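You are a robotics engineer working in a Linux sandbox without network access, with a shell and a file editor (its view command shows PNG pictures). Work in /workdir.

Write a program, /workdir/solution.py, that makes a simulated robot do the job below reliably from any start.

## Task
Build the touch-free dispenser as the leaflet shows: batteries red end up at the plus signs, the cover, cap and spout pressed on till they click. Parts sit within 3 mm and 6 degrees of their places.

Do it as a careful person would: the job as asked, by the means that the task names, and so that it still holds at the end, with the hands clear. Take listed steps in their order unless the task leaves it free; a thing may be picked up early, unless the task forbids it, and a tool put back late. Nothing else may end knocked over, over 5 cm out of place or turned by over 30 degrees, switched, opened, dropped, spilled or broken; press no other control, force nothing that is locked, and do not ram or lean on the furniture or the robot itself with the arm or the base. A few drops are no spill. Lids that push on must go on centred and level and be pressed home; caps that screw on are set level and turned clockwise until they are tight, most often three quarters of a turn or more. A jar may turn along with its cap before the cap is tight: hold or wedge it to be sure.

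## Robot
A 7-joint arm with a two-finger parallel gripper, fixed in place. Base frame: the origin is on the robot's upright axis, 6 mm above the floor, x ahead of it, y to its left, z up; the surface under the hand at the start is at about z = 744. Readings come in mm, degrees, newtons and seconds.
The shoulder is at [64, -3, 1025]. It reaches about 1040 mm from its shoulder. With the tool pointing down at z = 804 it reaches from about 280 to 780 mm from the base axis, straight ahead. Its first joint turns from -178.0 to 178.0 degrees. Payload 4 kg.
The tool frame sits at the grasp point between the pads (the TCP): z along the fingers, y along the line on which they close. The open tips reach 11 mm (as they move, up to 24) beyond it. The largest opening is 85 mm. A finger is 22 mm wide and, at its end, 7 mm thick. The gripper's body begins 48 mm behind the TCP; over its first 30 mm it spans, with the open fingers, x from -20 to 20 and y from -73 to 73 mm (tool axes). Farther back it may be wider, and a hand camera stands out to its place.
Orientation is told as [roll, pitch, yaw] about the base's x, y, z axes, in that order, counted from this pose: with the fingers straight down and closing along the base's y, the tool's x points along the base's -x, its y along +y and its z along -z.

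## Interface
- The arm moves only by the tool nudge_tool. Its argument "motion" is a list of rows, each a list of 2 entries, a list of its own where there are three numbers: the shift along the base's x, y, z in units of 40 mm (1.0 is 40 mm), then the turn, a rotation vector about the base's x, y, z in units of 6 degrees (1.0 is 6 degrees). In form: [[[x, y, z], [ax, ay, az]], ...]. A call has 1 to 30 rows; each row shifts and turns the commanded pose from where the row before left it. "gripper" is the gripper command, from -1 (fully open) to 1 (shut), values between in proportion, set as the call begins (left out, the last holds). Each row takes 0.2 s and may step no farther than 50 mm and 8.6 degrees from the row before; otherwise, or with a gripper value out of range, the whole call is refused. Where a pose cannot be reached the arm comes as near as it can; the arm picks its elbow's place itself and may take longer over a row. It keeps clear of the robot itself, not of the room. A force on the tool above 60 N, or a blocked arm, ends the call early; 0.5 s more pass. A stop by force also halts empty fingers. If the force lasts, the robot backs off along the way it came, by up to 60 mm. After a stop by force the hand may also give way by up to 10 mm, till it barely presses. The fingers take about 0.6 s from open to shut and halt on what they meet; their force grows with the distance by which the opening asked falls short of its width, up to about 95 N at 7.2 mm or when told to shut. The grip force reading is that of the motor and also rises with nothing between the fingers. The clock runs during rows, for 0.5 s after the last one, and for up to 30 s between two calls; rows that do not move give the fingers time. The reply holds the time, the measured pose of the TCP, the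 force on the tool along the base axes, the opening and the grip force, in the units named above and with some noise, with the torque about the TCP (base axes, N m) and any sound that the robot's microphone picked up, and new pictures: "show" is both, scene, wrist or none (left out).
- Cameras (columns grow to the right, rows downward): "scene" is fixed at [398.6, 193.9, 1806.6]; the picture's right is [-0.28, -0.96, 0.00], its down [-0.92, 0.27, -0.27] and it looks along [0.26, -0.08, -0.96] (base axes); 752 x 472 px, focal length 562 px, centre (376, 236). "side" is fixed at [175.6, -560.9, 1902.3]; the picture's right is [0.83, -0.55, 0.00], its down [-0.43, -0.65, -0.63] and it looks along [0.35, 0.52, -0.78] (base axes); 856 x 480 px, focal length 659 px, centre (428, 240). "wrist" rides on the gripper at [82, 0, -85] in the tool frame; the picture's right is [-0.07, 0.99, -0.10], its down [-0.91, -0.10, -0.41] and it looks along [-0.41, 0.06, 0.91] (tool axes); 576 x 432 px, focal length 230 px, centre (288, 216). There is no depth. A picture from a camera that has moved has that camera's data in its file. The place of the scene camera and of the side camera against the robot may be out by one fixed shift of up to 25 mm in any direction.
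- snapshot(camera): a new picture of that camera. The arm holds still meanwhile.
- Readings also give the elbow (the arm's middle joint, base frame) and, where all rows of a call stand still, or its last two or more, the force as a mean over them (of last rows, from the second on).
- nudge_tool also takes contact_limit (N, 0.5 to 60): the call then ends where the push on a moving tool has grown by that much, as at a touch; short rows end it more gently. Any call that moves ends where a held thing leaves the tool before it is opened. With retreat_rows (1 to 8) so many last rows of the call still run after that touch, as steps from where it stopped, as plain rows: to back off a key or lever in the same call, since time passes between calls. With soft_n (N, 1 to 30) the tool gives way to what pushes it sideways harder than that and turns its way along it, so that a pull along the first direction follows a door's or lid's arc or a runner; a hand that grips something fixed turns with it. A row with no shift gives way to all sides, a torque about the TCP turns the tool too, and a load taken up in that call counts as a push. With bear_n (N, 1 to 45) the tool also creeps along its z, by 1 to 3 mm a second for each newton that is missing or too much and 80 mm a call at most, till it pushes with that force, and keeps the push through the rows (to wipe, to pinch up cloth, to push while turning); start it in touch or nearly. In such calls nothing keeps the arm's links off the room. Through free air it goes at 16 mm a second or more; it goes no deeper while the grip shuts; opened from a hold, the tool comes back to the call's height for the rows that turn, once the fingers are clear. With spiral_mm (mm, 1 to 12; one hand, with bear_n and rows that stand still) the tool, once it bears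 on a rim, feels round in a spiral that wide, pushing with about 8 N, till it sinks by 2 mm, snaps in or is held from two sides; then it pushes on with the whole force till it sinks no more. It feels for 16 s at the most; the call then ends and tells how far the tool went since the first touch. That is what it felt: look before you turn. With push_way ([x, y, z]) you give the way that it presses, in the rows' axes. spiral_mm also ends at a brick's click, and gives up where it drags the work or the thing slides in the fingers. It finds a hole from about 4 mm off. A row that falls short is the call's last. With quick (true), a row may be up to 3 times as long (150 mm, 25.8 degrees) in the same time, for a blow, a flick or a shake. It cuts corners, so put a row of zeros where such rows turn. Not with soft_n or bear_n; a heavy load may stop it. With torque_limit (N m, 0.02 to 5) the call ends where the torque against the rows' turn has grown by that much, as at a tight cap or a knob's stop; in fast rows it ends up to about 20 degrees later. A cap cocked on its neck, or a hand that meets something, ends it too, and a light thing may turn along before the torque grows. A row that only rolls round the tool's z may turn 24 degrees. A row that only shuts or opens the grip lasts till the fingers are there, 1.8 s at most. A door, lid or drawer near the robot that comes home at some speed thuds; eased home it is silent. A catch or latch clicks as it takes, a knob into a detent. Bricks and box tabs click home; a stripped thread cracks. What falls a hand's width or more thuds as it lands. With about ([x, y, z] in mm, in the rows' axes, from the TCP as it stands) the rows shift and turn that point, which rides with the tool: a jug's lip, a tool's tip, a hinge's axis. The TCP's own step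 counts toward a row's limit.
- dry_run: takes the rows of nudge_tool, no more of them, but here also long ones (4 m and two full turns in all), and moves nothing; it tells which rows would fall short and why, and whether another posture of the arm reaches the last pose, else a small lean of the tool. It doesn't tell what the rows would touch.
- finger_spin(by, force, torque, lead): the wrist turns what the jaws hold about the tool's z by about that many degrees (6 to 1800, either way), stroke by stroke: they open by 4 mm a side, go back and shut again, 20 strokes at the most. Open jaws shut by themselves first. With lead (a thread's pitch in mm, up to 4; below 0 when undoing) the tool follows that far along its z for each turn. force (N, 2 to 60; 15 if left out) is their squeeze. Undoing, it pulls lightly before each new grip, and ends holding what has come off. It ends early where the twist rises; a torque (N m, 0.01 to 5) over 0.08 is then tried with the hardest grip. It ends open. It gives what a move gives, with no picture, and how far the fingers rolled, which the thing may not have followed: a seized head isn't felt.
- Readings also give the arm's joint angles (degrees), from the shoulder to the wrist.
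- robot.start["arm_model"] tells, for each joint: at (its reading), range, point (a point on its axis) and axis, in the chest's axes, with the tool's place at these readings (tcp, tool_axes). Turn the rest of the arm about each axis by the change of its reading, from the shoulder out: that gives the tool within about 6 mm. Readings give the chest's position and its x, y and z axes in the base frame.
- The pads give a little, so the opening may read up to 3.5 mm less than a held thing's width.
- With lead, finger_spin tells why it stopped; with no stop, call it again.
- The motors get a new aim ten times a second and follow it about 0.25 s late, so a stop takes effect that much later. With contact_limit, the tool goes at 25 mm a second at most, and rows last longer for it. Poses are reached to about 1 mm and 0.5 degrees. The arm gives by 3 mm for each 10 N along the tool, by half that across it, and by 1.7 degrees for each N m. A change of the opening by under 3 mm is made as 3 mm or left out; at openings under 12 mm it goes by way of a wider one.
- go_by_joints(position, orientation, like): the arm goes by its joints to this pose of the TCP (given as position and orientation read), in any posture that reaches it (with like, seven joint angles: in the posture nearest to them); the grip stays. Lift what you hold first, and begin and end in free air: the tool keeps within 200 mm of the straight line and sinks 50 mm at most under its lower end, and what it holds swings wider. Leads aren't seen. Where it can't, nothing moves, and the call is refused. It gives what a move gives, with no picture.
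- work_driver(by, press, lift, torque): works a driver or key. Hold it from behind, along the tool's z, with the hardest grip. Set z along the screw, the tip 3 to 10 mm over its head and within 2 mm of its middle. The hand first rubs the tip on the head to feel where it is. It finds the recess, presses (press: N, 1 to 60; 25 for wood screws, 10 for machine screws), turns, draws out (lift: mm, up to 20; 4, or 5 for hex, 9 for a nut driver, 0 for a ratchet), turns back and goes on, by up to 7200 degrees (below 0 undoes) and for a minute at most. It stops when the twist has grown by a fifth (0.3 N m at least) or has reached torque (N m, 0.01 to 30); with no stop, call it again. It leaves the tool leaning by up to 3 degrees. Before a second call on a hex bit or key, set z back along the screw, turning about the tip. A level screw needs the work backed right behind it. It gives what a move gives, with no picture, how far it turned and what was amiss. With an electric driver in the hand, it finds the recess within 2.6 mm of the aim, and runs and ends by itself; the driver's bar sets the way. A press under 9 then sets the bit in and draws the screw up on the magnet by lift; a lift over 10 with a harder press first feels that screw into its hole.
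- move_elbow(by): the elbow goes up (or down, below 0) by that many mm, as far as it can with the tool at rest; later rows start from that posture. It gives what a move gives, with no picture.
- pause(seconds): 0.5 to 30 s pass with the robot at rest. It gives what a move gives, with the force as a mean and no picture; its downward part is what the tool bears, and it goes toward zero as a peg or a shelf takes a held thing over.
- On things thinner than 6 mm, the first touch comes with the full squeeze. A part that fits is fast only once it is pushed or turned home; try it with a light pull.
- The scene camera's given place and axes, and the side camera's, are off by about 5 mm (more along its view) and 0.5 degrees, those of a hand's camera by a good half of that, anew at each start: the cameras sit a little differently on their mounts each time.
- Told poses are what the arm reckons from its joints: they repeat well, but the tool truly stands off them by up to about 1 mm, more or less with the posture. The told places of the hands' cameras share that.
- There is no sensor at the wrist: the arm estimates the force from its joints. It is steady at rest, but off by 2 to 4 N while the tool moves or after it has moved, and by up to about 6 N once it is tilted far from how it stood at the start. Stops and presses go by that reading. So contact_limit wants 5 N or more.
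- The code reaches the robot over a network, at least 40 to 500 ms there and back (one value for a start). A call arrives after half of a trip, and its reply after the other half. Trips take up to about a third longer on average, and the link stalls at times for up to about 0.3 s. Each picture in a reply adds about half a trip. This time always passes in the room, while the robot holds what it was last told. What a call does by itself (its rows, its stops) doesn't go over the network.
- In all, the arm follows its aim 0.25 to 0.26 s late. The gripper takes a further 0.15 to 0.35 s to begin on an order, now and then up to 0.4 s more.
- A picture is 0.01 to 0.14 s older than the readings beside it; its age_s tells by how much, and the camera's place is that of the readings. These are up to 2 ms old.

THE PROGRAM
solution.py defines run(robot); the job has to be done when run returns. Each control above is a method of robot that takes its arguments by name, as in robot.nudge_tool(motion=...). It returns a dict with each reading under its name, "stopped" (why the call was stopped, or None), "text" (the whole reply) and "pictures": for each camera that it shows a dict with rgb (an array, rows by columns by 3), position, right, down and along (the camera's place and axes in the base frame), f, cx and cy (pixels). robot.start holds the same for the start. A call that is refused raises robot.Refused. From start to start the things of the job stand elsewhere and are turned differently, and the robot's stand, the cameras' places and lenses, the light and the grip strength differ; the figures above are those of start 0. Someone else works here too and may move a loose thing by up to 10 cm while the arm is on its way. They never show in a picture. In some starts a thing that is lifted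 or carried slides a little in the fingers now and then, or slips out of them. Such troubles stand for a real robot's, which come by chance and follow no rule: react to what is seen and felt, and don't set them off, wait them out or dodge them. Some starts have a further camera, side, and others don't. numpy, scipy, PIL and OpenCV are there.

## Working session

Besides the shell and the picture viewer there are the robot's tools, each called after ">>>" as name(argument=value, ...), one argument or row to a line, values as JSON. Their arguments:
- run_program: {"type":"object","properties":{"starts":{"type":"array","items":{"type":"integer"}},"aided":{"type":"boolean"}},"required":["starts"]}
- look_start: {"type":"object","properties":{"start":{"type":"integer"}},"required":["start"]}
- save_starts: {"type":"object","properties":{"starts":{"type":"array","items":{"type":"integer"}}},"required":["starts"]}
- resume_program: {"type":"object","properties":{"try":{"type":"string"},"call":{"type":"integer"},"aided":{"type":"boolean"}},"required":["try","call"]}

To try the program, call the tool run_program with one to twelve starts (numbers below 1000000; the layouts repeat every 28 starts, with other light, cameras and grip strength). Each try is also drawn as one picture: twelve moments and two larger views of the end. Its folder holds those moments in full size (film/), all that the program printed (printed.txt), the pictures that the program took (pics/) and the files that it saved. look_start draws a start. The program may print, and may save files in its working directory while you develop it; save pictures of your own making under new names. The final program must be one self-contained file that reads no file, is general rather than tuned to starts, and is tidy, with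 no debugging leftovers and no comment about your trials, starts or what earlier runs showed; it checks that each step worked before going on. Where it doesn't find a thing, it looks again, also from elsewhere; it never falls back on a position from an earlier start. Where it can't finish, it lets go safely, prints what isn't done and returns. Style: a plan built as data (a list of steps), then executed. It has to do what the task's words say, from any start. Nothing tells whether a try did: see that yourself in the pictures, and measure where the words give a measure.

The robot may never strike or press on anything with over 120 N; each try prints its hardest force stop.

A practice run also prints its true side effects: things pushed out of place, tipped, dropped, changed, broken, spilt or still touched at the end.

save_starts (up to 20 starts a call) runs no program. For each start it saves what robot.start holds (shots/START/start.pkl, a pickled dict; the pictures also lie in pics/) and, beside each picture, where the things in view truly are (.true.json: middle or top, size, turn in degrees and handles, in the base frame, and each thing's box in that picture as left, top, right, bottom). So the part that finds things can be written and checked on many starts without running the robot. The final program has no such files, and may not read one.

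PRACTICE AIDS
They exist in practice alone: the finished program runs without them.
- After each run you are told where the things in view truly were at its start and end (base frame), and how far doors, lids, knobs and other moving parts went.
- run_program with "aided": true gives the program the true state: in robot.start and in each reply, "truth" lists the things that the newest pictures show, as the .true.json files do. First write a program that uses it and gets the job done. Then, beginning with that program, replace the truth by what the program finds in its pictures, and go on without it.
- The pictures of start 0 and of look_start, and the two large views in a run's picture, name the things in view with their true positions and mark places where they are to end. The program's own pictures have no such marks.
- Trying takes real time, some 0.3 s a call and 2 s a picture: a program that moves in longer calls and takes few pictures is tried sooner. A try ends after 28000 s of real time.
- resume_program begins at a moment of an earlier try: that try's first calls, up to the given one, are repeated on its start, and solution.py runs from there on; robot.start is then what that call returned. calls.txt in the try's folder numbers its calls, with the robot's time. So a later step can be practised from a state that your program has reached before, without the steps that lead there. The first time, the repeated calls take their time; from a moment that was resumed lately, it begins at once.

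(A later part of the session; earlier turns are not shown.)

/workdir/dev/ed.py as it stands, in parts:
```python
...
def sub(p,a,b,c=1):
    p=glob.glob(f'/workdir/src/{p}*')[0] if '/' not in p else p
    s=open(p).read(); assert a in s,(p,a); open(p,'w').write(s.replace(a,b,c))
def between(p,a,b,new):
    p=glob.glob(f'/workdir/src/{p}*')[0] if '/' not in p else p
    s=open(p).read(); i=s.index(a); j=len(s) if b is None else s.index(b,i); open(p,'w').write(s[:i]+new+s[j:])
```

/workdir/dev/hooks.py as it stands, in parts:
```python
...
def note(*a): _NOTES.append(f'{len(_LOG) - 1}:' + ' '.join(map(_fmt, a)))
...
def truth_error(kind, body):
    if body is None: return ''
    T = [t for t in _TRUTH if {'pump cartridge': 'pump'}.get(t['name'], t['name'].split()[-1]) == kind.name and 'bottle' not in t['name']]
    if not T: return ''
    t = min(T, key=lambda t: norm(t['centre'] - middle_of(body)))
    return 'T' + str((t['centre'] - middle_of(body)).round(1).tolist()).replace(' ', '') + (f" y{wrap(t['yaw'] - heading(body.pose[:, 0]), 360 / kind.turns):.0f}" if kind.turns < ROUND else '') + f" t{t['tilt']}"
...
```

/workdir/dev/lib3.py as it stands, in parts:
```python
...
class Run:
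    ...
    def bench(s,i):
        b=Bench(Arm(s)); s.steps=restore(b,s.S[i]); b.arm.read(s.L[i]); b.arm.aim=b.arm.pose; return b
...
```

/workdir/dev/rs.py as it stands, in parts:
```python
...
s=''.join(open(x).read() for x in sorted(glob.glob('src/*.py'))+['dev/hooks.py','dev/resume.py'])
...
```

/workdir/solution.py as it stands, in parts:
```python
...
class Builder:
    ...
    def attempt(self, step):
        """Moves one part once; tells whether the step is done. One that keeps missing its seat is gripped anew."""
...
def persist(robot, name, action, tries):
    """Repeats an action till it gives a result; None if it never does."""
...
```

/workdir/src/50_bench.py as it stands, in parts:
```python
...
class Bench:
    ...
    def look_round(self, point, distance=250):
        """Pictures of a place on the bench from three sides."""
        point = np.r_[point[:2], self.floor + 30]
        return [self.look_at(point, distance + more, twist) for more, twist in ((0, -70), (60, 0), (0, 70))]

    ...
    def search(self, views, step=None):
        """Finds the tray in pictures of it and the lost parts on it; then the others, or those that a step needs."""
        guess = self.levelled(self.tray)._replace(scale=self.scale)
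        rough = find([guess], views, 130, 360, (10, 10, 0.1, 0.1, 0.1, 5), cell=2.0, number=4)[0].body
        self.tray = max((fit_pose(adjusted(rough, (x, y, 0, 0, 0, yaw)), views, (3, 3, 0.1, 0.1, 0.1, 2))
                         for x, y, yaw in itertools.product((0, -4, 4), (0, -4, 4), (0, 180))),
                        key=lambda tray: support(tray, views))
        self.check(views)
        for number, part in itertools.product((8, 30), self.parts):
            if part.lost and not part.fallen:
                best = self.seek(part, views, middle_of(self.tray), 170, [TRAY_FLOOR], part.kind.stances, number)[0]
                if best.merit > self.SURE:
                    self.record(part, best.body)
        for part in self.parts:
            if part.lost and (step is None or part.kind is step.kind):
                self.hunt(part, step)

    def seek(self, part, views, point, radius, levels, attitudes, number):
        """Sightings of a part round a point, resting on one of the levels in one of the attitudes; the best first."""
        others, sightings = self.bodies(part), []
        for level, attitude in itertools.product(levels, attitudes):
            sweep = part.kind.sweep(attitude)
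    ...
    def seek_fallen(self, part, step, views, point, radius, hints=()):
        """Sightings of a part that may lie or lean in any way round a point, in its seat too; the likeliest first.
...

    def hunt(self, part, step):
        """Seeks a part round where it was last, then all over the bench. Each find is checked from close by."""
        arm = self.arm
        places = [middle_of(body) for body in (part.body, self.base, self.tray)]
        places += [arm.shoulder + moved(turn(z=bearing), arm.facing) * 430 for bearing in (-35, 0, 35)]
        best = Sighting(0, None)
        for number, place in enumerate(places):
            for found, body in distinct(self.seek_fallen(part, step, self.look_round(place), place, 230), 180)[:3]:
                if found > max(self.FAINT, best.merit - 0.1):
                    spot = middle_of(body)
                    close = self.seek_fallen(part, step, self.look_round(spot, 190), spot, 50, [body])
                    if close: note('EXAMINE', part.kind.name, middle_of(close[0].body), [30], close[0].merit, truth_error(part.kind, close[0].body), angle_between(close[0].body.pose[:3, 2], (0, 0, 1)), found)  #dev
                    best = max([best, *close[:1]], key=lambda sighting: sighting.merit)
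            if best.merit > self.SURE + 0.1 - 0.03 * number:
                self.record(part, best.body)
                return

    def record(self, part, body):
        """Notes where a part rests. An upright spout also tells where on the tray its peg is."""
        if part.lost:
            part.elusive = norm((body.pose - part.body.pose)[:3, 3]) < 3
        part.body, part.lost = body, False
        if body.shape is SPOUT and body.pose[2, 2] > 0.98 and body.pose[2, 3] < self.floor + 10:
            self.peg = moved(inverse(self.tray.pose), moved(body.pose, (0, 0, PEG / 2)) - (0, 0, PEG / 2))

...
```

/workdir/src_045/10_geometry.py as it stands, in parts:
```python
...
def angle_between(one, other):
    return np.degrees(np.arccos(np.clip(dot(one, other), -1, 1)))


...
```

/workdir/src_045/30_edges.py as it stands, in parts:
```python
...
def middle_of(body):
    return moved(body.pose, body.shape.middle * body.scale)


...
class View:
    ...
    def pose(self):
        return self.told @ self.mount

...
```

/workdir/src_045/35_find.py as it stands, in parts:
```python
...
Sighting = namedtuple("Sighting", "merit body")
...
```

```bash
cd /workdir && cat src/10_geometry.py src/20_shapes.py src/25_things.py
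```

```text
"""Builds the touch-free dispenser in the order of its leaflet.

The parts are found by fitting their known shapes to the edges in the wrist
camera's pictures. Lengths are in mm, angles in degrees, forces in N; a pose is
a 4 x 4 matrix in the robot's base frame unless its name says otherwise.
"""
import functools
import itertools
from collections import namedtuple
from dataclasses import dataclass

import cv2
import numpy as np
from scipy.spatial.transform import Rotation


# ------------------------------------------------------------------ geometry

def shift(x=0.0, y=0.0, z=0.0):
    pose = np.eye(4)
    pose[:3, 3] = x, y, z
    return pose


def turn(x=0.0, y=0.0, z=0.0):
    """The pose of a rotation vector."""
    pose = np.eye(4)
    pose[:3, :3] = cv2.Rodrigues(np.radians([float(x), float(y), float(z)]))[0]
    return pose


def upright(x, y, z, yaw=0.0):
    return shift(x, y, z) @ turn(z=yaw)


def inverse(pose):
    back = np.eye(4)
    back[:3, :3] = pose[:3, :3].T
    back[:3, 3] = -pose[:3, :3].T @ pose[:3, 3]
    return back


def moved(pose, points):
    return np.asarray(points, float) @ pose[:3, :3].T + pose[:3, 3]


def placed(pose, point):
    """The same attitude at another point."""
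    return shift(*(np.asarray(point) - pose[:3, 3])) @ pose


def about(point, rotation):
    """A rotation about a point."""
    return shift(*point) @ rotation @ shift(*-np.asarray(point))


def rotation_between(start, end):
    return Rotation.from_matrix(end[:3, :3] @ start[:3, :3].T).as_rotvec(degrees=True)


def norm(vector):
    return np.linalg.norm(vector, axis=-1)


def dot(one, other):
    return (np.asarray(one) * other).sum(-1)


def unit(vector):
    return vector / np.maximum(norm(vector), 1e-9)[..., None]


def ramp(value, low, high):
    return np.clip((value - low) / (high - low), 0, 1)


def wrap(angle, period=360.0):
    return (angle + period / 2) % period - period / 2


def heading(vector):
    return np.degrees(np.arctan2(vector[..., 1], vector[..., 0]))


def angle_between(one, other):
    return np.degrees(np.arccos(np.clip(dot(one, other), -1, 1)))


def outline(width, depth, radius):
    """The corners of a rounded rectangle, counter-clockwise."""
    steps = 8 if min(width, depth) <= 2 * radius + 1e-6 else 4
    corners = []
    for quarter, signs in enumerate([(1, 1), (-1, 1), (-1, -1), (1, -1)]):
        angles = (quarter + np.linspace(0, 1, steps + 1)) * np.pi / 2
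        centre = np.maximum([width / 2 - radius, depth / 2 - radius], 1e-3) * signs
        corners.append(centre + max(radius, 1e-2) * np.c_[np.cos(angles), np.sin(angles)])
    return np.vstack(corners)


def edge_samples(starts, ends, one_face, other_face):
    """Rows of point, direction, the two faces' normals and length along the given edges."""
    lengths = norm(ends - starts)
    counts = np.ceil(lengths / 2.5 - 0.04).astype(int)
    edge = np.repeat(np.arange(len(counts)), counts)
    along = np.concatenate([(np.arange(count) + 0.5) / max(count, 1) for count in counts])
    points = starts[edge] + along[:, None] * (ends - starts)[edge]
    return np.c_[points, unit(ends - starts)[edge], one_face[edge], other_face[edge],
                 lengths[edge] / counts[edge]]


def mark(width, depth, radius, z, x=0.0, y=0.0):
    """The edge samples of an opening or a label in a top face or, at no height, in the underside."""
    ring = outline(width, depth, radius) + (x, y)
    ring = np.c_[ring, np.full(len(ring), z)]
    face = np.tile([0.0, 0.0, 1.0 if z else -1.0], (len(ring), 1))
    return edge_samples(ring, np.roll(ring, -1, 0), face, 0 * face)


class Solid:
    """A box with rounded corners, or a cylinder, whose two rims may be rounded too."""

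    def __init__(self, width, depth, radius, low, high, x=0.0, y=0.0, top=0.0, foot=0.0, paint=None):
        arc = np.radians([0, 30, 60, 90])
        rings = [(foot - foot * np.sin(a), low + foot - foot * np.cos(a)) for a in (arc if foot else [0])]
        rings += [(top - top * np.cos(a), high - top + top * np.sin(a)) for a in (arc if top else [0])]
        here = np.array([np.insert(outline(width - 2 * inset, depth - 2 * inset, radius - inset) + (x, y), 2, z, 1)
                         for inset, z in rings])
        onward = np.roll(here, -1, 1)
        sides = unit(np.cross(unit(onward - here)[1:] + unit(onward - here)[:-1], here[1:] - here[:-1]))
        up = np.tile([0.0, 0.0, 1.0], (1, here.shape[1], 1))
        faces = np.concatenate([-up, sides, up])
        edges = [(here, onward, faces[:-1], faces[1:]), (here[:-1], here[1:], sides, np.roll(sides, 1, 1))]
        if 0 < top < 2.5:
            edges.append((here[-3:-1].mean(0), onward[-3:-1].mean(0), sides[-4], 0 * up))
        self.edges = np.vstack([edge_samples(*(part.reshape(-1, 3) for part in kind)) for kind in edges])
        self.normals = np.unique(faces.reshape(-1, 3).round(3), axis=0)
        self.offsets = (here.reshape(-1, 3) @ self.normals.T).max(0)
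        self.centre = np.array([x, y, (low + high) / 2])
        self.half = np.array([width, depth, high - low]) / 2
        self.radius, self.paint, self.corners = radius, paint, here.reshape(-1, 3)
        rim = mark(width, depth, radius, 0)[::2]
        walls = [rim[:, :3] + self.half * (0, 0, level) for level in np.linspace(-0.8, 0.8, 7)]
        ends = [rim[:, :3] * size + self.half * (0, 0, side) for side in (1, -1) for size in (0.35, 0.7)]
        self.skin = self.centre + np.vstack(walls + ends)
        self.skin_normals = np.vstack([np.cross(rim[:, 3:6], (0, 0, 1))] * len(walls)
                                      + [np.sign(end * (0, 0, 1)) for end in ends])

    def distance(self, points):
        """How far the points lie outside; negative inside."""
        over = np.abs(points - self.centre) - self.half
        flat = over[..., :2] + self.radius
        side = norm(np.maximum(flat, 0)) + np.minimum(flat.max(-1), 0) - self.radius
        both = np.stack([side, over[..., 2]], -1)
        return norm(np.maximum(both, 0)) + np.minimum(both.max(-1), 0)

    def hides(self, points, eye, margin):
        """Which of the points it hides from the eye, when grown by the margin."""
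        rays = eye - points
        near = norm(np.cross(unit(rays), self.centre - eye)) < norm(self.half) + abs(margin)
        room = self.offsets + margin - points[near] @ self.normals.T
        rate = rays[near] @ self.normals.T + 1e-9
        enter = np.where(rate < 0, room / rate, 0).max(1, initial=0)
        leave = np.where(rate > 0, room / rate, 1).min(1, initial=1)
        near[near] = enter < leave
        return near


def rod(diameter, low, high, **more):
    return Solid(diameter, diameter, diameter / 2, low, high, **more)


def ring(diameter, z, x=0.0, y=0.0):
    return mark(diameter, diameter, diameter / 2, z, x, y)


class Shape:
    """A thing made of solids, with marks on their faces."""

    def __init__(self, solids, marks=()):
        self.solids = solids
        features = [solid.edges for solid in solids] + list(marks)
        self.edges = np.vstack([np.insert(edges, 13, number, 1) for number, edges in enumerate(features)])
        self.corners = np.vstack([solid.corners for solid in solids])
        self.middle, self.height = (self.corners.min(0) + self.corners.max(0)) / 2, self.corners[:, 2].max()

    def distance(self, points):
        return np.min([solid.distance(points) for solid in self.solids], 0)

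    def hides(self, points, eye, margin):
        return np.any([solid.hides(points, eye, margin) for solid in self.solids], 0)

    def edges_seen_from(self, eye):
        """The samples of its silhouette, sharp edges and marks that an eye sees."""
        rays = eye - self.edges[:, :3]
        one, other = self.edges[:, 6:9], self.edges[:, 9:12]
        sees_one, sees_other = (rays * one).sum(1) > 0, (rays * other).sum(1) > 0
        sharp = (one * other).sum(1) < 0.5
        edges = self.edges[(sees_one != sees_other) | (sharp & sees_one)]
        return edges[~self.hides(edges[:, :3] + 0.3 * unit(edges[:, 6:9] + edges[:, 9:12]), eye, 0.0)]


# ------------------------------------------------------------------ the hand

FULLY_OPEN = 85.0
DOWN = turn(y=180)


def tip_reach(gap):
    """How far the fingertips stand beyond the TCP; they swing forward as they shut."""
    return np.sqrt(57.5 ** 2 - (gap / 2 - 5.5) ** 2) - 33.1


@functools.cache
def gripper_shape(gap):
    """The gripper in the tool's frame, at a whole number of mm."""
    tip, half = tip_reach(gap), gap / 2
    swing = turn(x=41.2 - np.degrees(np.arcsin((half - 4.9) / 57.1)))
    outer_link = np.linspace((half + 25.2, tip - 51), moved(swing, (0, 31.5, -4.1))[1:] + (30.6, -83), 5)
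    inner_link = np.linspace((half + 7.6, tip - 46), (12.7, -77), 6)
    finger = [(22, half, half + 7, tip - 38, tip), (16, half + 7, half + 13, tip - 44, tip - 10),
              (27, half + 8, half + 28, tip - 58, tip - 44.5)]
    finger += [(27, y - 14, y + 7, z - 8, z + 4) for y, z in outer_link]
    finger += [(37, y - 6.5, y + 6.5, z - 8, z + 6.5) for y, z in inner_link]
    palm = Solid(40, 80, 15, -105, -48, top=14)
    return Shape([Solid(width, outer - inner, 0.5, low, high, y=side * (inner + outer) / 2)
                  for width, inner, outer, low, high in finger for side in (1, -1)] + [palm])


WRIST = Shape([rod(78, -150, -103), rod(92, -300, -150), Solid(36, 32, 2, -122, -90, x=88),
               Solid(28, 32, 2, -126, -86, x=-45), Solid(50, 100, 10, -175, -145, x=55)])


# ---------------------------------------------------------------- the things

# Nominal sizes; the whole kit is larger or smaller by one factor, which is measured.
# The base's y runs from its drip tray to its batteries.
ROUGH_FLOOR = 748.0
DECK, PLINTH, TRAY_FLOOR, PEG, SAG = 58.0, 14.4, 4.0, 13.0, 5.5
WELLS, WELL_Y, SIGN_Y = (-27.0, -9.0, 9.0, 27.0), 53.1, 39.1
TANK_Y, PUMP_Y, GRILLE_Y, SLOTS = 5.1, -44.9, -103.9, (-18.0, -9.0, 0.0, 9.0, 18.0)

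BASE = Shape(
    [Solid(90.3, 140.3, 11, PLINTH, DECK), Solid(91.5, 210.7, 11.6, 0, PLINTH, y=-34.4, paint="dark")],
    [ring(15, DECK, x, WELL_Y) for x in WELLS] + [mark(13.1, 8.9, 0, DECK, x, SIGN_Y) for x in WELLS]
    + [mark(57.2, 51.1, 0, DECK, y=TANK_Y), mark(33.1, 29.1, 0, DECK, y=PUMP_Y),
       mark(57.3, 53.2, 0, PLINTH, y=GRILLE_Y)])
TRAY = Shape([Solid(230, 250, 12, 0, TRAY_FLOOR), Solid(132, 30, 4.5, TRAY_FLOOR, 26, x=-29, y=-85)],
             [mark(230.3, 250.4, 12, 11.5), np.vstack([ring(14.8, 26, x, -85) for x in (-80, -46, -12, 22)])])
TRAY_RIM = Shape([Solid(230, 4, 0, 0, 12, y=y) for y in (-123, 123)]
                 + [Solid(4, 250, 0, 0, 12, x=x) for x in (-113, 113)])
BATTERY = Shape([rod(13.8, 0, 0.2), rod(13.8, 0.2, 37.1, paint="green"), rod(13.8, 37.1, 49.2, paint="red"),
                 rod(5.3, 49.2, 50.7)])
COVER = Shape([Solid(79.8, 22.9, 4.3, 0, 14.4, top=2.4, paint="dark")], [mark(75.4, 18, 2, 0)])
PUMP = Shape([Solid(31.7, 27.8, 2.6, 0, 59.9, top=2.3, foot=2.3, paint="orange"),
              Solid(5.6, 4.6, 0.3, 0, 58.6, y=-15.6), rod(10, 59.9, 73.1, top=0.8)])
GRILLE = Shape([Solid(56, 52, 4.5, 0, 16.7)], [mark(4.5, 36.3, 0, 16.7, x) for x in SLOTS])
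TANK = Shape([Solid(56, 50, 7.5, 0, 83), Solid(56, 49.8, 7, 83, 85.5, top=0.8, paint="blue"), rod(36.3, 85.5, 99.1)],
             [ring(30.2, 99.1)])
STRAINER = Shape([rod(28.6, 1.2, 30, foot=2.3), rod(35.4, 30, 31.5), rod(28.8, 31.5, 39.8, paint="pale"),
                  rod(24.6, 0, 1.2, paint="pale")], [ring(23.4, 39.8)])
CAP = Shape([rod(42.3, 0, 27, top=1.0, paint="blue")], [ring(37.6, 0)])
SPOUT = Shape([rod(22, 0, 70, top=1.5), Solid(17.8, 63.8, 3, 57.7, 69.3, y=-35.9, top=3, foot=3)], [ring(11, 0)])

# A hold is a place that the pads may squeeze: its frame, in which they close along y, and its half sizes.
Hold = namedtuple("Hold", "frame half")


def sides(solid, yaw=0):
    half = solid.half[[1, 0, 2] if yaw == 90 else [0, 1, 2]]
    return Hold(upright(*solid.centre, yaw), half - (solid.radius, 0, 0))


def ends(solid):
    return Hold(shift(*solid.centre) @ turn(x=90), solid.half[[0, 2, 1]] - solid.radius * np.array([0.3, 0, 0.3]))


# A kind of part looks alike in so many turns about its z. Its stances are the attitudes in which it stands
# on the tray, its falls those in which it may lie; it is turned over by way of the first fall.
# Fingertips that press it must span its mouth.
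UPRIGHT, UPSIDE_DOWN = np.eye(4), turn(x=180)
ON_BACK, ON_LEFT, ON_RIGHT = turn(x=-90), turn(y=-90), turn(y=90)
ROUND = 24


@dataclass(frozen=True, eq=False)
class Kind:
    name: str
    shape: Shape
    turns: int
    holds: list
    falls: tuple
    stances: tuple = (UPRIGHT,)
    mouth: float = 0.0

    def sweep(self, attitude):
        """Through how many degrees of yaw it looks different, in an attitude."""
        if abs(attitude[2, 2]) < 0.9:
            return 360
        return 0 if self.turns == ROUND else 360 // self.turns

    def rest_nearest(self, pose):
        """Of the attitudes in which it can rest, the one that is tilted least from a pose."""
        ups = np.array([(pose @ turn(z=360 * number / self.turns))[2, :3] for number in range(self.turns)])
        return max(self.stances + self.falls, key=lambda attitude: (ups @ attitude[2, :3]).max())


KINDS = {kind.name: kind for kind in [
    Kind("tank", TANK, 2,
         [sides(TANK.solids[0]), sides(TANK.solids[0], 90), *(sides(TANK.solids[2], yaw) for yaw in range(0, 180, 30))],
         (ON_BACK, ON_LEFT), mouth=28.0),
    Kind("spout", SPOUT, 1,
         [sides(SPOUT.solids[0], 90), sides(SPOUT.solids[0]), sides(SPOUT.solids[1], 90), ends(SPOUT.solids[0])],
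         (ON_LEFT, ON_RIGHT, turn(x=45.5), UPSIDE_DOWN)),
    Kind("pump", PUMP, 1,
         [sides(PUMP.solids[0], 90), sides(Solid(5.6, 31.8, 2.8, 0, 58.6, y=-2)), ends(rod(10, 0, 73.1))],
         (ON_BACK, ON_LEFT, ON_RIGHT, turn(x=90) @ turn(z=20), turn(x=90) @ turn(z=-20))),
    Kind("cap", CAP, ROUND, [sides(CAP.solids[0]), ends(CAP.solids[0])], (ON_BACK, UPSIDE_DOWN)),
    Kind("strainer", STRAINER, ROUND, [sides(STRAINER.solids[2]), sides(STRAINER.solids[0]), ends(rod(22, 0, 39.8))],
         (turn(x=-84), UPSIDE_DOWN), mouth=21.0),
    Kind("grille", GRILLE, 2, [sides(GRILLE.solids[0]), sides(GRILLE.solids[0], 90), ends(GRILLE.solids[0])],
         (ON_BACK, ON_LEFT, UPSIDE_DOWN)),
    Kind("cover", COVER, 2, [sides(COVER.solids[0]), sides(COVER.solids[0], 90), ends(COVER.solids[0])],
         (ON_LEFT, ON_BACK, UPSIDE_DOWN)),
    Kind("battery", BATTERY, ROUND, [sides(rod(13.9, 0.5, 49)), ends(rod(13.8, 0, 50.7))],
         (ON_BACK,), (UPRIGHT, UPSIDE_DOWN))]}

# A step takes a part to its seat, a pose in the base's frame. Over the last `stroke` mm the part is
# guided by its host, the shape that it goes into or onto; the last `tight` mm take a firm push.
Step = namedtuple("Step", "name kind seat host stroke tight clicks", defaults=(0, False))


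def plan_for(plus_signs):
    """The leaflet's steps, given which battery wells bear a plus sign."""
    red_down = about(BATTERY.middle, UPSIDE_DOWN)
    return [
        *(Step(f"battery {number}", KINDS["battery"], shift(x, WELL_Y, 18) @ (UPRIGHT if plus else red_down), BASE, 40)
          for number, (x, plus) in enumerate(zip(WELLS, plus_signs), 1)),
        Step("cover", KINDS["cover"], shift(0, WELL_Y, DECK), BASE, 11, tight=5, clicks=True),
        Step("pump", KINDS["pump"], shift(0, PUMP_Y, 22), BASE, 36, tight=29.5),
        Step("grille", KINDS["grille"], shift(0, GRILLE_Y, 7), BASE, 7.5),
        Step("tank", KINDS["tank"], shift(0, TANK_Y, 34), BASE, 24),
        Step("strainer", KINDS["strainer"], shift(0, TANK_Y, 102.8), TANK, 30),
        Step("cap", KINDS["cap"], shift(0, TANK_Y, 119.5), TANK, 16, tight=2, clicks=True),
        Step("spout", KINDS["spout"], shift(0, PUMP_Y, 82), PUMP, 13, tight=2, clicks=True)]
```

```bash
cd /workdir && cat src/35_find.py && cat dev/k0.py && cat dev/ed.py
```

```text
# ------------------------------------------------------------ finding things

Sighting = namedtuple("Sighting", "merit body")
HUES = {"red": (4, 16, 0.38), "orange": (24, 14, 0.52), "green": (135, 50, 0.15), "blue": (218, 22, 0.32)}


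def likeness(rgb, paint):
    """How well each colour, from 0 to 1, passes for a paint."""
    hue, saturation, value = cv2.cvtColor(np.clip(rgb, 1, 255).reshape(-1, 1, 3), cv2.COLOR_RGB2HSV)[:, 0].T
    if paint == "dark":
        match = ramp(value, 150, 90) * ramp(saturation * value, 60, 35)
    elif paint == "pale":
        match = ramp(saturation, 0.45, 0.3)
    else:
        middle, span, vivid = HUES[paint]
        match = ramp(np.abs(wrap(hue - middle)), span * 1.5, span) * ramp(saturation, vivid * 0.65, vivid)
    return match.reshape(rgb.shape[:-1])


def paint_match(body, views, others, unseen):
    """How well the pictures show a body's colours where they should be; `unseen` if none of them is in sight."""
    matches = []
    for solid in (solid for solid in body.shape.solids if solid.paint):
        seen = []
        for view in views:
            eye = moved(inverse(body.pose), view.eye) / body.scale
            skin = solid.skin[solid.skin_normals @ unit(eye - solid.centre) > 0.25]
            for other in (other for other in body.shape.solids if other is not solid):
                skin = skin[~other.hides(skin, eye, 0.8)]
            points = moved(body.pose, skin * body.scale)
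            seen += list(view.colours(view.pixels(points[view.shows(points, others, margin=0.8)])))
        matches.append((likeness(np.array(seen), solid.paint).sum() + 3) / (len(seen) + 3) if len(seen) > 3 else None)
    return min((match for match in matches if match is not None), default=unseen if matches else 1.0)


def merit(body, views, others=(), expected=False):
    """How well the pictures show a body, from 0 to 1. For one that is expected there, its edges alone will do."""
    return support(body, views, others) * ramp(paint_match(body, views, others, 0.65 if expected else 0.2), -0.2, 0.7)


def level_grid(centre, cell, count):
    line = (np.arange(count) - count // 2) * cell
    return centre + np.dstack(list(np.meshgrid(line, line)) + [np.zeros((count, count))])


def bare_surface(view, points, mostly_bare):
    """Which points of a grid show neither an edge nor another colour than most of the given ones."""
    shown = view.shows(points.reshape(-1, 3), margin=3).reshape(points.shape[:2])
    image = cv2.GaussianBlur(np.log(view.colours(view.pixels(points)).clip(0) + 25), (0, 0), 1.5)
    slope = np.hypot(*(norm(cv2.Sobel(image, cv2.CV_32F, dx, 1 - dx, scale=0.125)) for dx in (1, 0)))
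    unlike = image - np.median(image[shown & mostly_bare], 0)
    return shown & (slope < 0.12) & (unlike.std(-1) < 0.085) & (np.abs(unlike.mean(-1)) < 0.55)


def plan_view(views, centre, cell, count, paint):
    """The pictures laid on a level plane: maps of their edges' direction and of a paint."""
    points = level_grid(centre, cell, count)
    total, seen = np.zeros((count, count, 3), np.float32), np.zeros((count, count, 1), np.float32)
    for view in views:
        sparse = points[::6, ::6]
        shown = view.shows(sparse.reshape(-1, 3)).reshape(sparse.shape[:2])
        shown = cv2.resize(shown.astype(np.float32), (count, count))[..., None]
        image = cv2.GaussianBlur(view.colours(view.pixels(points)), (0, 0), 0.7)
        gx, gy = (cv2.Sobel(image, cv2.CV_32F, dx, 1 - dx, scale=0.125) for dx in (1, 0))
        energy = (gx * gx + gy * gy).sum(-1) + 16.0
        colour = likeness(image, paint) if paint else 0 * energy
        total += shown * np.dstack([(gx * gx - gy * gy).sum(-1) / energy, 2 * (gx * gy).sum(-1) / energy, colour])
        seen += shown
    return total / (seen + 0.3)


def top_edges(body):
    """The edge samples that a body shows from above at its most telling height, and its paint there."""
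    edges = body.shape.edges_seen_from(moved(inverse(body.pose), middle_of(body) + (0, 0, 400)) / body.scale)
    points, directions = moved(body.pose, edges[:, :3] * body.scale), edges[:, 3:6] @ body.pose[:3, :3].T
    level = np.abs(points[:, None, 2] - points[:, 2]) < 2.5
    keep = level[(level @ edges[:, 12]).argmax()]
    paints = [body.shape.solids[int(number)].paint for number in edges[keep, 13] if number < len(body.shape.solids)]
    return points[keep], directions[keep], edges[keep, 12], max(paints, key=paints.count, default=None)


def likely_places(body, views, radius, sweep, cell, number):
    """The best matches of a body's top when slid by up to radius and turned through sweep degrees."""
    points, directions, lengths, paint = top_edges(body)
    pivot = (points.min(0) + points.max(0)) / 2
    extent = int(norm(points - pivot).max() / cell) + 2
    room = int(radius / cell)
    maps = plan_view(views, pivot, cell, 2 * (room + extent) + 1, paint)
    turns = int(np.radians(sweep) * extent / 2.5) + 1
    peaks = []
    for yaw in ((np.arange(turns) + 0.5) / turns - 0.5) * sweep:
        cells = np.rint(moved(turn(z=yaw), points - pivot)[:, :2] / cell).astype(np.int32) + extent
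        angles = 2 * np.radians(heading(directions) + yaw + 90)
        stencil = np.zeros((2 * extent + 1, 2 * extent + 1, 3), np.float32)
        cv2.fillConvexPoly(stencil, cv2.convexHull(cells), (0, 0, 1))
        stencil *= 0.5 / stencil.sum()
        np.add.at(stencil, (cells[:, 1], cells[:, 0]),
                  np.c_[np.cos(angles), np.sin(angles), 0 * angles] * lengths[:, None] / lengths.sum())
        scores = cv2.matchTemplate(maps, stencil, cv2.TM_CCORR)
        for _ in range(number):
            _, score, _, spot = cv2.minMaxLoc(scores)
            peaks.append((score, (np.array(spot) - room) * cell, yaw))
            cv2.circle(scores, spot, 5, -1, -1)
    best = []
    for score, slide, yaw in sorted(peaks, key=lambda peak: -peak[0]):
        if len(best) < number and all(norm(slide - other) > 6 * cell or abs(wrap(yaw - angle)) > 30
                                      for other, angle in best):
            best.append((slide, yaw))
    return [body._replace(pose=shift(*slide) @ about(pivot, turn(z=yaw)) @ body.pose) for slide, yaw in best]


def find(guesses, views, radius, sweep, spread, others=(), cell=1.0, number=5):
    """Sightings of a thing round the guessed bodies, the best first."""
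    sightings = []
    for guess in guesses:
        for body in likely_places(guess, views, radius, sweep, cell, number):
            body = fit_pose(body, views, spread, others, (4, 2.5, 1.5))
            sightings.append(Sighting(merit(body, views, others), body))
    return sorted(sightings, key=lambda sighting: -sighting.merit)


def explain(guess, views, others, frame, spread, mishaps):
    """The sighting that explains the pictures best: a body as guessed, within the spread, or after a mishap.

    A mishap is a shift and a turn in the frame, paired with the doubt that the evidence for it must outweigh.
    """
    body = fit_pose(guess, views, spread, others, (2.5, 1.5), frame)
    best = Sighting(merit(body, views, others), body)
    for change, doubt in mishaps:
        if best.merit < 0.95 - doubt:
            body = fit_pose(adjusted(guess, change, frame), views, np.where(change, 2.5, spread), others,
                            (4, 2.5, 1.5), frame)
            best = max(best, Sighting(merit(body, views, others) - doubt, body), key=lambda sighting: sighting.merit)
    return best


def find_held(guess, tool, gap, view, others):
    """A part between the pads, where it may have slid or rolled a little or, failing that, slid and swung far."""
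    if view.share_unhidden(guess, others) < 0.4:
        return guess
    skin = moved(inverse(tool) @ guess.pose, np.vstack([solid.skin for solid in guess.shape.solids]) * guess.scale)
    contact = skin[np.argsort(Solid(22, gap, 0, -15, tip_reach(gap)).distance(skin).clip(0) - abs(skin[:, 1]))[:12]]
    down = unit(np.cross(tool[:3, 1], np.cross((0, 0, -1), tool[:3, 1])))
    pads = shift(*moved(tool, contact.mean(0) * (1, 0, 1)))
    pads[:3, :3] = np.c_[np.cross(tool[:3, 1], down), tool[:3, 1], down]
    slight = [((0, 0, slide, 0, 0, 0), 0.1 + (slide / 38) ** 2) for slide in np.arange(-7.5, 22, 3)]
    slight += [((aside, 0, 0, 0, 0, 0), 0.12) for aside in (-3, 3)]
    slight += [((0, 0, 0, 0, 0, roll), 0.08) for roll in (-4, 4, -9, 9)]
    slight += [((0, 0, slide, 0, 0, roll), 0.16) for roll in (-3, 3, -8, 8) for slide in (-3, 3)]
    gross = [((aside, 0, slide, 0, swing, 0), 0.25 + abs(swing) / 150) for swing in (0, -7, 7, -16, 16)
             for aside in np.arange(-15.75, 16, 4.5) for slide in np.arange(-3, 30, 4.5)]
    sightings = []
    for mishaps, enough in ((slight, 0.5), (gross, 0.62)):
        sightings.append(explain(guess, [view], others, pads, (0.2, 0.3, 0.5, 0.3, 0.3, 0.5), mishaps))
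        body = max(sightings, key=lambda sighting: sighting.merit).body
        if merit(body, [view], others) > enough:
            return body
    return guess


def find_leaning(guess, views, others):
    """Ever better sightings of a fallen part, which is tipped, slid and rolled in case it rests on something."""
    changes = [np.insert(np.full(5, 0.1), axis, size * sign) for sign in (-1, 1)
               for axis, sizes in enumerate([(5, 12)] * 3 + [(12, 30)] * 2 + [(12, 30, 90, 180)]) for size in sizes]
    best, before = Sighting(merit(guess, views, others), guess), -1.0
    while best.merit > before + 0.02:
        yield best
        before, frame = best.merit, placed(best.body.pose, middle_of(best.body))
        best = explain(best.body, views, others, frame, (2,) * 6, [(change, 0.01) for change in changes])


def find_seated(seat, stroke, views, others, doubt):
    """A part in its seat, where it may stand proud, aside, turned or askew."""
    mouth = upright(*seat.pose[:2, 3], corners_of(seat)[:, 2].min() + stroke, heading(seat.pose[:, 0]))
    changes = [(0, 0, proud, *lean, 0) for lean in itertools.product((0, -5, 5), repeat=2)
               for proud in np.arange(0, stroke, 4) if proud > stroke - 15 or not any(lean)]
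    if seat.shape is COVER:
        changes += [(*aside, 0, 0, 0, 0) for aside in itertools.product((0, -3, 3), (0, -2, 2))]
    if seat.shape is GRILLE:
        changes += [(aside * seat.scale, 0.1, 4.5, 0.1, -8 * np.sign(aside), 0.1) for aside in SLOTS]
    mishaps = [(change, doubt + 0.05 * any(change[3:5])) for change in changes if any(change)]
    if seat.shape is SPOUT:
        mishaps += [((0, 0, 0, sag, 0, yaw), doubt - 0.08) for sag in (SAG, 0)
                    for yaw in sorted(range(-22, 23, 4), key=abs)]
    return explain(seat, views, others, mouth, (0.5, 0.5, 0.7, 1, 1, 1), sorted(mishaps, key=lambda mishap: mishap[1]))
from fp import *
r=Run(46,183); i0=[i for i,k,st,l in r.events(':==') if st=='strainer'][0]; b=r.bench(i0+1)
iw=[j for j in range(i0+1,i0+9) if 'wrist' in (r.L[j].get('pictures') or {})][0]
part=[p for p in b.parts if p.kind.name=='strainer'][0]
def V(n,gap=85):
    v,tool=final_view(r,iw,f'/workdir/runs/045_start183/pics/{n}_wrist'); v.riders=[Body(gripper_shape(gap),tool,1.)]; return v
import glob
def sub(p,a,b,c=1):
    p=glob.glob(f'/workdir/src/{p}*')[0] if '/' not in p else p
    s=open(p).read(); assert a in s,(p,a); open(p,'w').write(s.replace(a,b,c))
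def between(p,a,b,new):
    p=glob.glob(f'/workdir/src/{p}*')[0] if '/' not in p else p
    s=open(p).read(); i=s.index(a); j=len(s) if b is None else s.index(b,i); open(p,'w').write(s[:i]+new+s[j:])
```

```bash
cd /workdir && export OMP_NUM_THREADS=1 PYTHONPATH=$PYTHONPATH:dev && grep -c "def examine" src/50_bench.py; cat > dev/e_examine.py <<'EOF'
from ed import *
sub('50','''        for number, part in itertools.product((8, 30), self.parts):
            if part.lost and not part.fallen:
''','''        strays = [part for part in self.parts if part.lost and not part.fallen]
        for number, part in itertools.product((8, 30), strays):
            if part.lost:
''')
sub('50','''                self.hunt(part, step)

''','''                self.hunt(part, step)
        for part in strays:
            if not (part.lost or part.elusive) and any(other.fallen for other in self.parts):
                self.check_stance(part)

''')
sub('50','''    def hunt(self, part, step):
''','''    def examine(self, part, step, body):
        """The likeliest sighting, from close by, of a part that seems to rest as this body does."""
        spot = middle_of(body)
        sightings = self.seek_fallen(part, step, self.look_round(spot, 190), spot, 50, [body])
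        if sightings: note('EXAMINE', part.kind.name, middle_of(sightings[0].body), [30], sightings[0].merit, truth_error(part.kind, sightings[0].body), angle_between(sightings[0].body.pose[:3, 2], (0, 0, 1)))  #dev
        return sightings[0] if sightings else Sighting(0, body)

    def check_stance(self, part):
        """Makes sure which way up a part stands that a falling one may have knocked."""
        found, body = self.examine(part, None, part.body)
        if found > self.SURE and angle_between(body.pose[:3, 2], part.body.pose[:3, 2]) > 20:
            self.record(part, body)

    def hunt(self, part, step):
''')
between('50','''                    spot = middle_of(body)
                    close =''','''            if best.merit > self.SURE + 0.1''','''                    best = max(best, self.examine(part, step, body), key=lambda sighting: sighting.merit)
''')
EOF
python dev/e_examine.py && ./mk.sh && diff src_045/50_bench.py src/50_bench.py | cut -c1-170; cat dev/rs.py; cat dev/t_on.py; cat dev/hooks.py
```

```text
0
1932 solution.py
253,254c253,255
<         for number, part in itertools.product((8, 30), self.parts):
<             if part.lost and not part.fallen:
---
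>         strays = [part for part in self.parts if part.lost and not part.fallen]
>         for number, part in itertools.product((8, 30), strays):
>             if part.lost:
260a262,264
>         for part in strays:
>             if not (part.lost or part.elusive) and any(other.fallen for other in self.parts):
>                 self.check_stance(part)
297a302,314
>     def examine(self, part, step, body):
>         """The likeliest sighting, from close by, of a part that seems to rest as this body does."""
>         spot = middle_of(body)
>         sightings = self.seek_fallen(part, step, self.look_round(spot, 190), spot, 50, [body])
>         if sightings: note('EXAMINE', part.kind.name, middle_of(sightings[0].body), [30], sightings[0].merit, truth_error(part.kind, sightings[0].body), angle_between(s
>         return sightings[0] if sightings else Sighting(0, body)
> 
>     def check_stance(self, part):
>         """Makes sure which way up a part stands that a falling one may have knocked."""
>         found, body = self.examine(part, None, part.body)
>         if found > self.SURE and angle_between(body.pose[:3, 2], part.body.pose[:3, 2]) > 20:
>             self.record(part, body)
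> 
307,310c324
<                     spot = middle_of(body)
<                     close = self.seek_fallen(part, step, self.look_round(spot, 190), spot, 50, [body])
<                     if close: note('EXAMINE', part.kind.name, middle_of(close[0].body), [30], close[0].merit, truth_error(part.kind, close[0].body), angle_between(close
<                     best = max([best, *close[:1]], key=lambda sighting: sighting.merit)
---
>                     best = max(best, self.examine(part, step, body), key=lambda sighting: sighting.merit)
363c377
<         if found > self.SURE and self.is_home(body, step):
---
>         if (felt or step.tight) and found > self.SURE and self.is_home(body, step):
import sys,pickle,glob
run,call,test=sys.argv[1:4]
L=pickle.load(open(f'runs/{run}/log.pkl','rb')); S=pickle.load(open(f'runs/{run}/states.pkl','rb'))
f=L[0]
for p in f['pictures'].values(): p['rgb']=None
s=''.join(open(x).read() for x in sorted(glob.glob('src/*.py'))+['dev/hooks.py','dev/resume.py'])
s+=f'\n_FIRST={pickle.dumps(f)!r}\n_STATE={pickle.dumps(S[min(int(call)+1,max(S))])!r}\n'+open(test).read()+f'\ndef _run(robot): test(robot,*resumed(robot,"{run}",{call}))\n'
open('solution.py','w').write(s)
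def test(robot,bench,builder,steps):
    for p in bench.parts: p.fallen = p.lost
    done={p.step.name for p in bench.parts if p.step}
    for step in [s for s in steps.values() if s.name not in done][:1]:
        print(step.name, persist(robot, step.name, lambda: builder.attempt(step), 6))


import pickle as _pickle, time as _time, traceback as _tb
_LOG, _KEPT, _NOTES, _TRUTH = [], [], [], []
def _fmt(x):
    if isinstance(x, (float, np.floating)): return f'{x:.2f}'
    if isinstance(x, (np.ndarray, list, tuple)): return '[' + ' '.join(_fmt(v) for v in x) + ']'
    return str(x)
def note(*a): _NOTES.append(f'{len(_LOG) - 1}:' + ' '.join(map(_fmt, a)))
def keep(view, body):
    _KEPT.append((len(_LOG) - 1, [n for n, k in KINDS.items() if k.shape is body.shape], body.pose, body.scale, view.mount))
def truth_error(kind, body):
    if body is None: return ''
    T = [t for t in _TRUTH if {'pump cartridge': 'pump'}.get(t['name'], t['name'].split()[-1]) == kind.name and 'bottle' not in t['name']]
    if not T: return ''
    t = min(T, key=lambda t: norm(t['centre'] - middle_of(body)))
    return 'T' + str((t['centre'] - middle_of(body)).round(1).tolist()).replace(' ', '') + (f" y{wrap(t['yaw'] - heading(body.pose[:, 0]), 360 / kind.turns):.0f}" if kind.turns < ROUND else '') + f" t{t['tilt']}"
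def true_floor(): return [t['foot_top_z'][0] for t in _TRUTH if t['name'] == 'dispenser base']
_STATES, _BENCH = {}, []
_bench_init = Bench.__init__
def _new_bench(self, arm): _bench_init(self, arm); _BENCH[:] = [self]
Bench.__init__ = _new_bench
def _state(b):
    return dict(floor=b.floor, base=b.base[1:], tray=b.tray[1:], peg=b.peg, grip=b.grip, width=b.width, mount=b.arm.mount, opening=b.arm.opening,
                held=b.parts.index(b.held) if b.held else None, parts=[(p.kind.name, p.body[1:], p.lost, p.step and p.step.name) for p in b.parts])
def restore(b, s):
    steps = {step.name: step for step in plan_for([True, False, True, False])}
    b.floor, b.base, b.tray, b.peg, b.grip, b.width = s['floor'], Body(BASE, *s['base']), Body(TRAY, *s['tray']), s['peg'], s['grip'], s['width']
    b.arm.mount, b.arm.opening, b.parts = s['mount'], s['opening'], []
    for name, body, lost, step in s['parts']:
        p = Part(KINDS[name], Body(KINDS[name].shape, *body)); p.lost, p.step = lost, steps.get(step); b.parts.append(p)
    b.held = None if s['held'] is None else b.parts[s['held']]
    return steps
class _Spy:
    def __init__(self, robot): self._r = robot; self.start = robot.start; self.Refused = robot.Refused; _LOG.append(self._slim(robot.start))
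    def _slim(self, r):
        r = dict(r)
        r['pictures'] = {c: {**p, 'rgb': cv2.imencode('.png', np.asarray(p['rgb']))[1]} for c, p in (r.get('pictures') or {}).items()}
        return r
    def __getattr__(self, name):
        f = getattr(self._r, name)
        def call(**k):
            r = f(**k); _LOG.append({**self._slim(r), 'call': (name, k)})
            if _BENCH and _BENCH[0].parts: _STATES[len(_LOG) - 1] = _state(_BENCH[0])
            if r.get('truth'): _TRUTH[:] = r['truth']
            extra = [l for l in r['text'].split('\n') if l.split(':')[0] not in r and l.strip() and 'png' not in l]
            for key in r:
                if 'sound' in key or 'heard' in key: extra.append(f'{key}={r[key]}')
            if extra: note('   >>', ' | '.join(extra)[:200])
            return r
        return call
_run = run
def run(robot):
    try: _run(_Spy(robot))
    except Exception: note(_tb.format_exc()); print(_tb.format_exc()[-500:])
    finally:
        note('cpu', _time.process_time())
        open('notes.txt', 'w').write('\n'.join(_NOTES) + '\n'); _pickle.dump(_LOG, open('log.pkl', 'wb')); _pickle.dump(_KEPT, open('kept.pkl', 'wb')); _pickle.dump(_STATES, open('states.pkl', 'wb'))
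```

```bash
cd /workdir && cat runs/045_start183/printed.txt | head -20; wc -l runs/045_start183/calls.txt; sed -n 236,262p runs/045_start183/calls.txt | cut -c1-150; cat dev/fp.py
```

```text
grille: something near the grille is not where it was
grille: the grille is not in the fingers
strainer: the strainer is not in the fingers
strainer: the strainer is not where it was
strainer: the strainer does not go in
strainer: the strainer does not go in
strainer: the strainer does not go in
strainer: the strainer does not go in
strainer: the strainer does not go in
cap: the cap does not go in
cap: the cap does not go in
The dispenser is built.
647 runs/045_start183/calls.txt
236 633.4 s nudge_tool
237 634.3 s nudge_tool
238 637.8 s nudge_tool
239 638.7 s nudge_tool
240 642.5 s nudge_tool
241 643.3 s nudge_tool
242 673.2 s nudge_tool
243 674.1 s nudge_tool
244 675.5 s nudge_tool
245 677.5 s nudge_tool
246 678.4 s nudge_tool
247 680.2 s nudge_tool
248 681.4 s nudge_tool
249 682.3 s nudge_tool
250 683.9 s nudge_tool
251 688.8 s nudge_tool
252 689.7 s nudge_tool
253 691.1 s nudge_tool
254 692.0 s nudge_tool
255 693.5 s nudge_tool
256 695.7 s nudge_tool
257 696.9 s nudge_tool
258 698.2 s nudge_tool
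259 699.1 s nudge_tool
260 714.9 s nudge_tool
261 720.0 s nudge_tool
262 720.8 s nudge_tool
from lib3 import *
import json
def cam(p):
    c=shift(*p['position']); c[:3,:3]=np.c_[p['right'],p['down'],p['along']]; return c
def final_view(r,i,path):
    p=json.load(open(path+'.json')); p['rgb']=np.ascontiguousarray(cv2.imread(path+'.png')[...,::-1]); b=r.bench(i)
    tool=cam(p)@inverse(cam(r.reply(i)['pictures']['wrist']))@b.arm.pose
    tool[:3,:3]=Rotation.from_matrix(tool[:3,:3]).as_matrix()
    return View(p,b.arm.mount,[Body(gripper_shape(round(b.arm.gap)),tool,1.)]),tool
```

```bash
cd /workdir && cat dev/resume.py; grep -n -E "==|TROUBLE" runs/046_start183/notes.txt | cut -c1-130; ls runs/045_start183/pics | grep wrist.png | awk -F_ '$1>195 && $1<300 {printf $1" "}'; echo; python - <<'EOF'
import json,glob
for n in range(225,262):
    try: p=json.load(open(f'/workdir/runs/045_start183/pics/{n}_wrist.json')); print(n,[round(x) for x in p['position']])
    except Exception as e: pass
EOF
```

```text
def resumed(robot, run, call):
    d = f'/workdir/runs/{run}'
    first = _pickle.loads(_FIRST)
    for p in first['pictures'].values(): p['rgb'] = np.zeros((10, 10, 3), np.uint8)
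    now = robot.start; robot.start = first
    bench = Bench(Arm(robot)); bench.arm.read(now); bench.arm.aim = bench.arm.pose
    steps = restore(bench, _pickle.loads(_STATE))
    return bench, Builder(bench), steps
def tr(name):
    return [(t['centre'], t['yaw'], t['tilt']) for t in _TRUTH if name in t['name'] and 'bottle' not in t['name']]
15:19:== battery 1 battery 4.23 True lean 0.22 w 14.49 t 58.10
32:42:== battery 2 battery 3.54 True lean 0.73 w 14.49 t 125.30
48:67:== battery 3 battery 4.24 True lean 0.71 w 14.49 t 173.80
65:93:== battery 4 battery 3.54 True lean 1.00 w 14.49 t 226.20
80:116:== cover cover 1.10 True lean 2.85 w 23.87 t 274.10
96:139:== pump pump 0.39 True lean 0.34 w 33.04 t 320.20
124:180:== grille grille 2.58 True lean 0.11 w 58.37 t 395.00
137:201:== tank tank 1.77 True lean 12.18 w 52.11 t 444.30
151:223:== strainer strainer 5.27 True lean 1.20 w 30.02 t 501.90
166:246:== cap cap 0.53 True lean 0.44 w 44.09 t 546.90
187:276:== spout spout 0.37 True lean 2.84 w 22.93 t 603.80
207 226 229 234 236 238 241 245 254 256 258 262 264 266 270 272 274 277 280 286 288 293 297 
226 [613, 153, 982]
229 [679, 363, 988]
234 [672, 268, 1034]
236 [691, 333, 1091]
238 [627, 355, 1033]
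241 [713, 215, 990]
245 [713, 215, 898]
254 [672, 268, 1033]
256 [690, 333, 1092]
258 [627, 354, 1033]
```

```bash
cd /workdir && cat > dev/t_183.py <<'EOF'
def test(robot,bench,builder,steps):
    for p in bench.parts:
        if p.kind.name=='grille': p.lost=p.fallen=True
    done={p.step.name for p in bench.parts if p.step}
    for step in [s for s in steps.values() if s.name not in done]:
        ok=persist(robot, step.name, lambda: builder.attempt(step), 12)
        print(step.name, ok)
        if not ok: break
    persist(robot, "letting go", builder.let_go, 3)
    persist(robot, "withdrawing", builder.withdraw, 2)
EOF
python dev/rs.py 046_start183 179 dev/t_183.py && wc -c solution.py
```

```text
125254 solution.py
```

>>> resume_program(
  try="045_start183",
  call=250,
  aided=true,
)

```text
start 183: the program ran to its end; ended at 1351 s after 237 calls; force stops 0; side effects: none; picture: runs/047_start183/film.png
truly, at the start (base frame, mm): dispenser base middle [621.0, 76.0, 788.0], turned -99.0 degrees; battery middle [546.0, 388.0, 789.0], turned 77.0 degrees; battery middle [545.0, 352.0, 789.0], turned -87.0 degrees; battery middle [545.0, 317.0, 789.0], turned -59.0 degrees; battery middle [545.0, 281.0, 789.0], turned -78.0 degrees; drip grille middle [696.0, 288.0, 771.0], turned 16.0 degrees; pump cartridge middle [584.0, 279.0, 800.0], turned -4.0 degrees; soap tank middle [713.0, 365.0, 814.0], turned -9.0 degrees; tank strainer middle [531.0, 211.0, 783.0], turned 31.0 degrees; battery cover middle [600.0, 360.0, 770.0], turned -116.0 degrees; tank cap middle [602.0, 228.0, 776.0], turned -146.0 degrees; dispenser spout middle [700.0, 219.0, 798.0], turned -91.0 degrees; jar lid middle [587.0, -115.0, 787.0], turned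 21.0 degrees; travel jar middle [587.0, -115.0, 774.0], turned 21.0 degrees; dispenser parts tray middle [634.0, 303.0, 772.0], turned -91.0 degrees; sponge middle [692.0, -115.0, 774.0]
truly, at the end (base frame, mm): dispenser base middle [621.0, 76.0, 788.0], turned -99.0 degrees; battery middle [707.0, 34.0, 803.0], turned 159.0 degrees; battery middle [713.0, 71.0, 803.0], turned 39.0 degrees; battery middle [716.0, 90.0, 803.0], turned 81.0 degrees; battery middle [710.0, 53.0, 803.0], turned 18.0 degrees; drip grille middle [550.0, 88.0, 773.0], turned 81.0 degrees; pump cartridge middle [609.0, 78.0, 819.0], turned -99.0 degrees; soap tank middle [662.0, 70.0, 845.0], turned 81.0 degrees; tank strainer middle [663.0, 70.0, 886.0], turned 162.0 degrees; battery cover middle [711.0, 62.0, 826.0], turned -99.0 degrees; tank cap middle [662.0, 70.0, 896.0], turned -39.0 degrees; dispenser spout middle [581.0, 82.0, 880.0], turned -99.0 degrees; dispenser parts tray middle [634.0, 303.0, 772.0], turned -91.0 degrees
truly, parts that move: white spray button slides from 0 (shut) to 5 (open) mm: -0 at the start, -0 to -0 on the way, -0 at the end; blue spray button slides from 0 (shut) to 5 (open) mm: -0 at the start, -0 to -0 on the way, -0 at the end
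pump True
grille True
tank True
strainer True
cap True
spout True
```

```bash
cd /workdir && grep -E "==|TROUBLE|EXAMINE|snap|seated" runs/047_start183/notes.txt | cut -c1-150
```

```text
15:EXAMINE cap [636.69 231.21 776.31] [30] 0.93 T[0.3,0.8,-0.3] t0 0.31
22:EXAMINE strainer [473.28 197.35 780.67] [30] 0.88 T[-0.3,-0.4,-1.7] t180 179.49
23: seated 0.09 [-0.08 -0.09 -0.00] [0.07 -0.07 -0.03] T[0.2,0.2,-0.4] y-0 t0 False
30: seated 0.89 [-0.41 0.44 -0.32] [0.76 0.15 0.02] T[0.2,0.2,-0.4] y-0 t0 False
47: seated 0.88 [-0.04 0.34 0.13] [0.84 -0.02 -0.08] T[0.2,0.2,-0.4] y-0 t0 True
68:EXAMINE grille [555.91 227.66 771.10] [30] 1.00 T[0.1,0.3,-0.1] y1 t0 0.62
68:== grille grille 4.26 True lean 0.62 w 58.37 t 935.00
90: seated 0.89 [-0.11 0.26 -0.53] [-0.65 0.09 -0.19] T[0.6,0.5,-1.4] y-0 t0 True
90:== tank tank 1.88 True lean 12.18 w 52.11 t 996.20
108: seated 0.85 [-0.00 0.22 -0.17] [-0.13 0.12 0.28] T[0.4,0.5,-0.5] y1 t0 True
116:== strainer strainer 30.27 False lean 47.99 w 29.81 t 1076.10
143:== strainer strainer 26.37 False lean 11.62 w 30.02 t 1153.20
162:== strainer strainer 5.86 True lean 0.27 w 30.02 t 1205.80
186: seated 0.96 [0.31 0.02 -0.05] [-0.27 0.12 0.01] T[0.4,0.7,-0.3] t0 True
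186:== cap cap 0.53 True lean 0.35 w 44.09 t 1252.00
205:   >> heard=snap
209: seated 0.96 [0.45 0.25 -0.63] [-0.03 -0.07 0.03] T[0.3,0.3,-1.0] t0 True
209:== spout spout 0.31 True lean 3.46 w 22.93 t 1297.80
232:   >> heard=snap
236: seated 0.93 [0.26 -0.27 -0.67] [-0.16 0.19 0.10] T[0.2,-0.2,-0.4] y-0 t0 True
```

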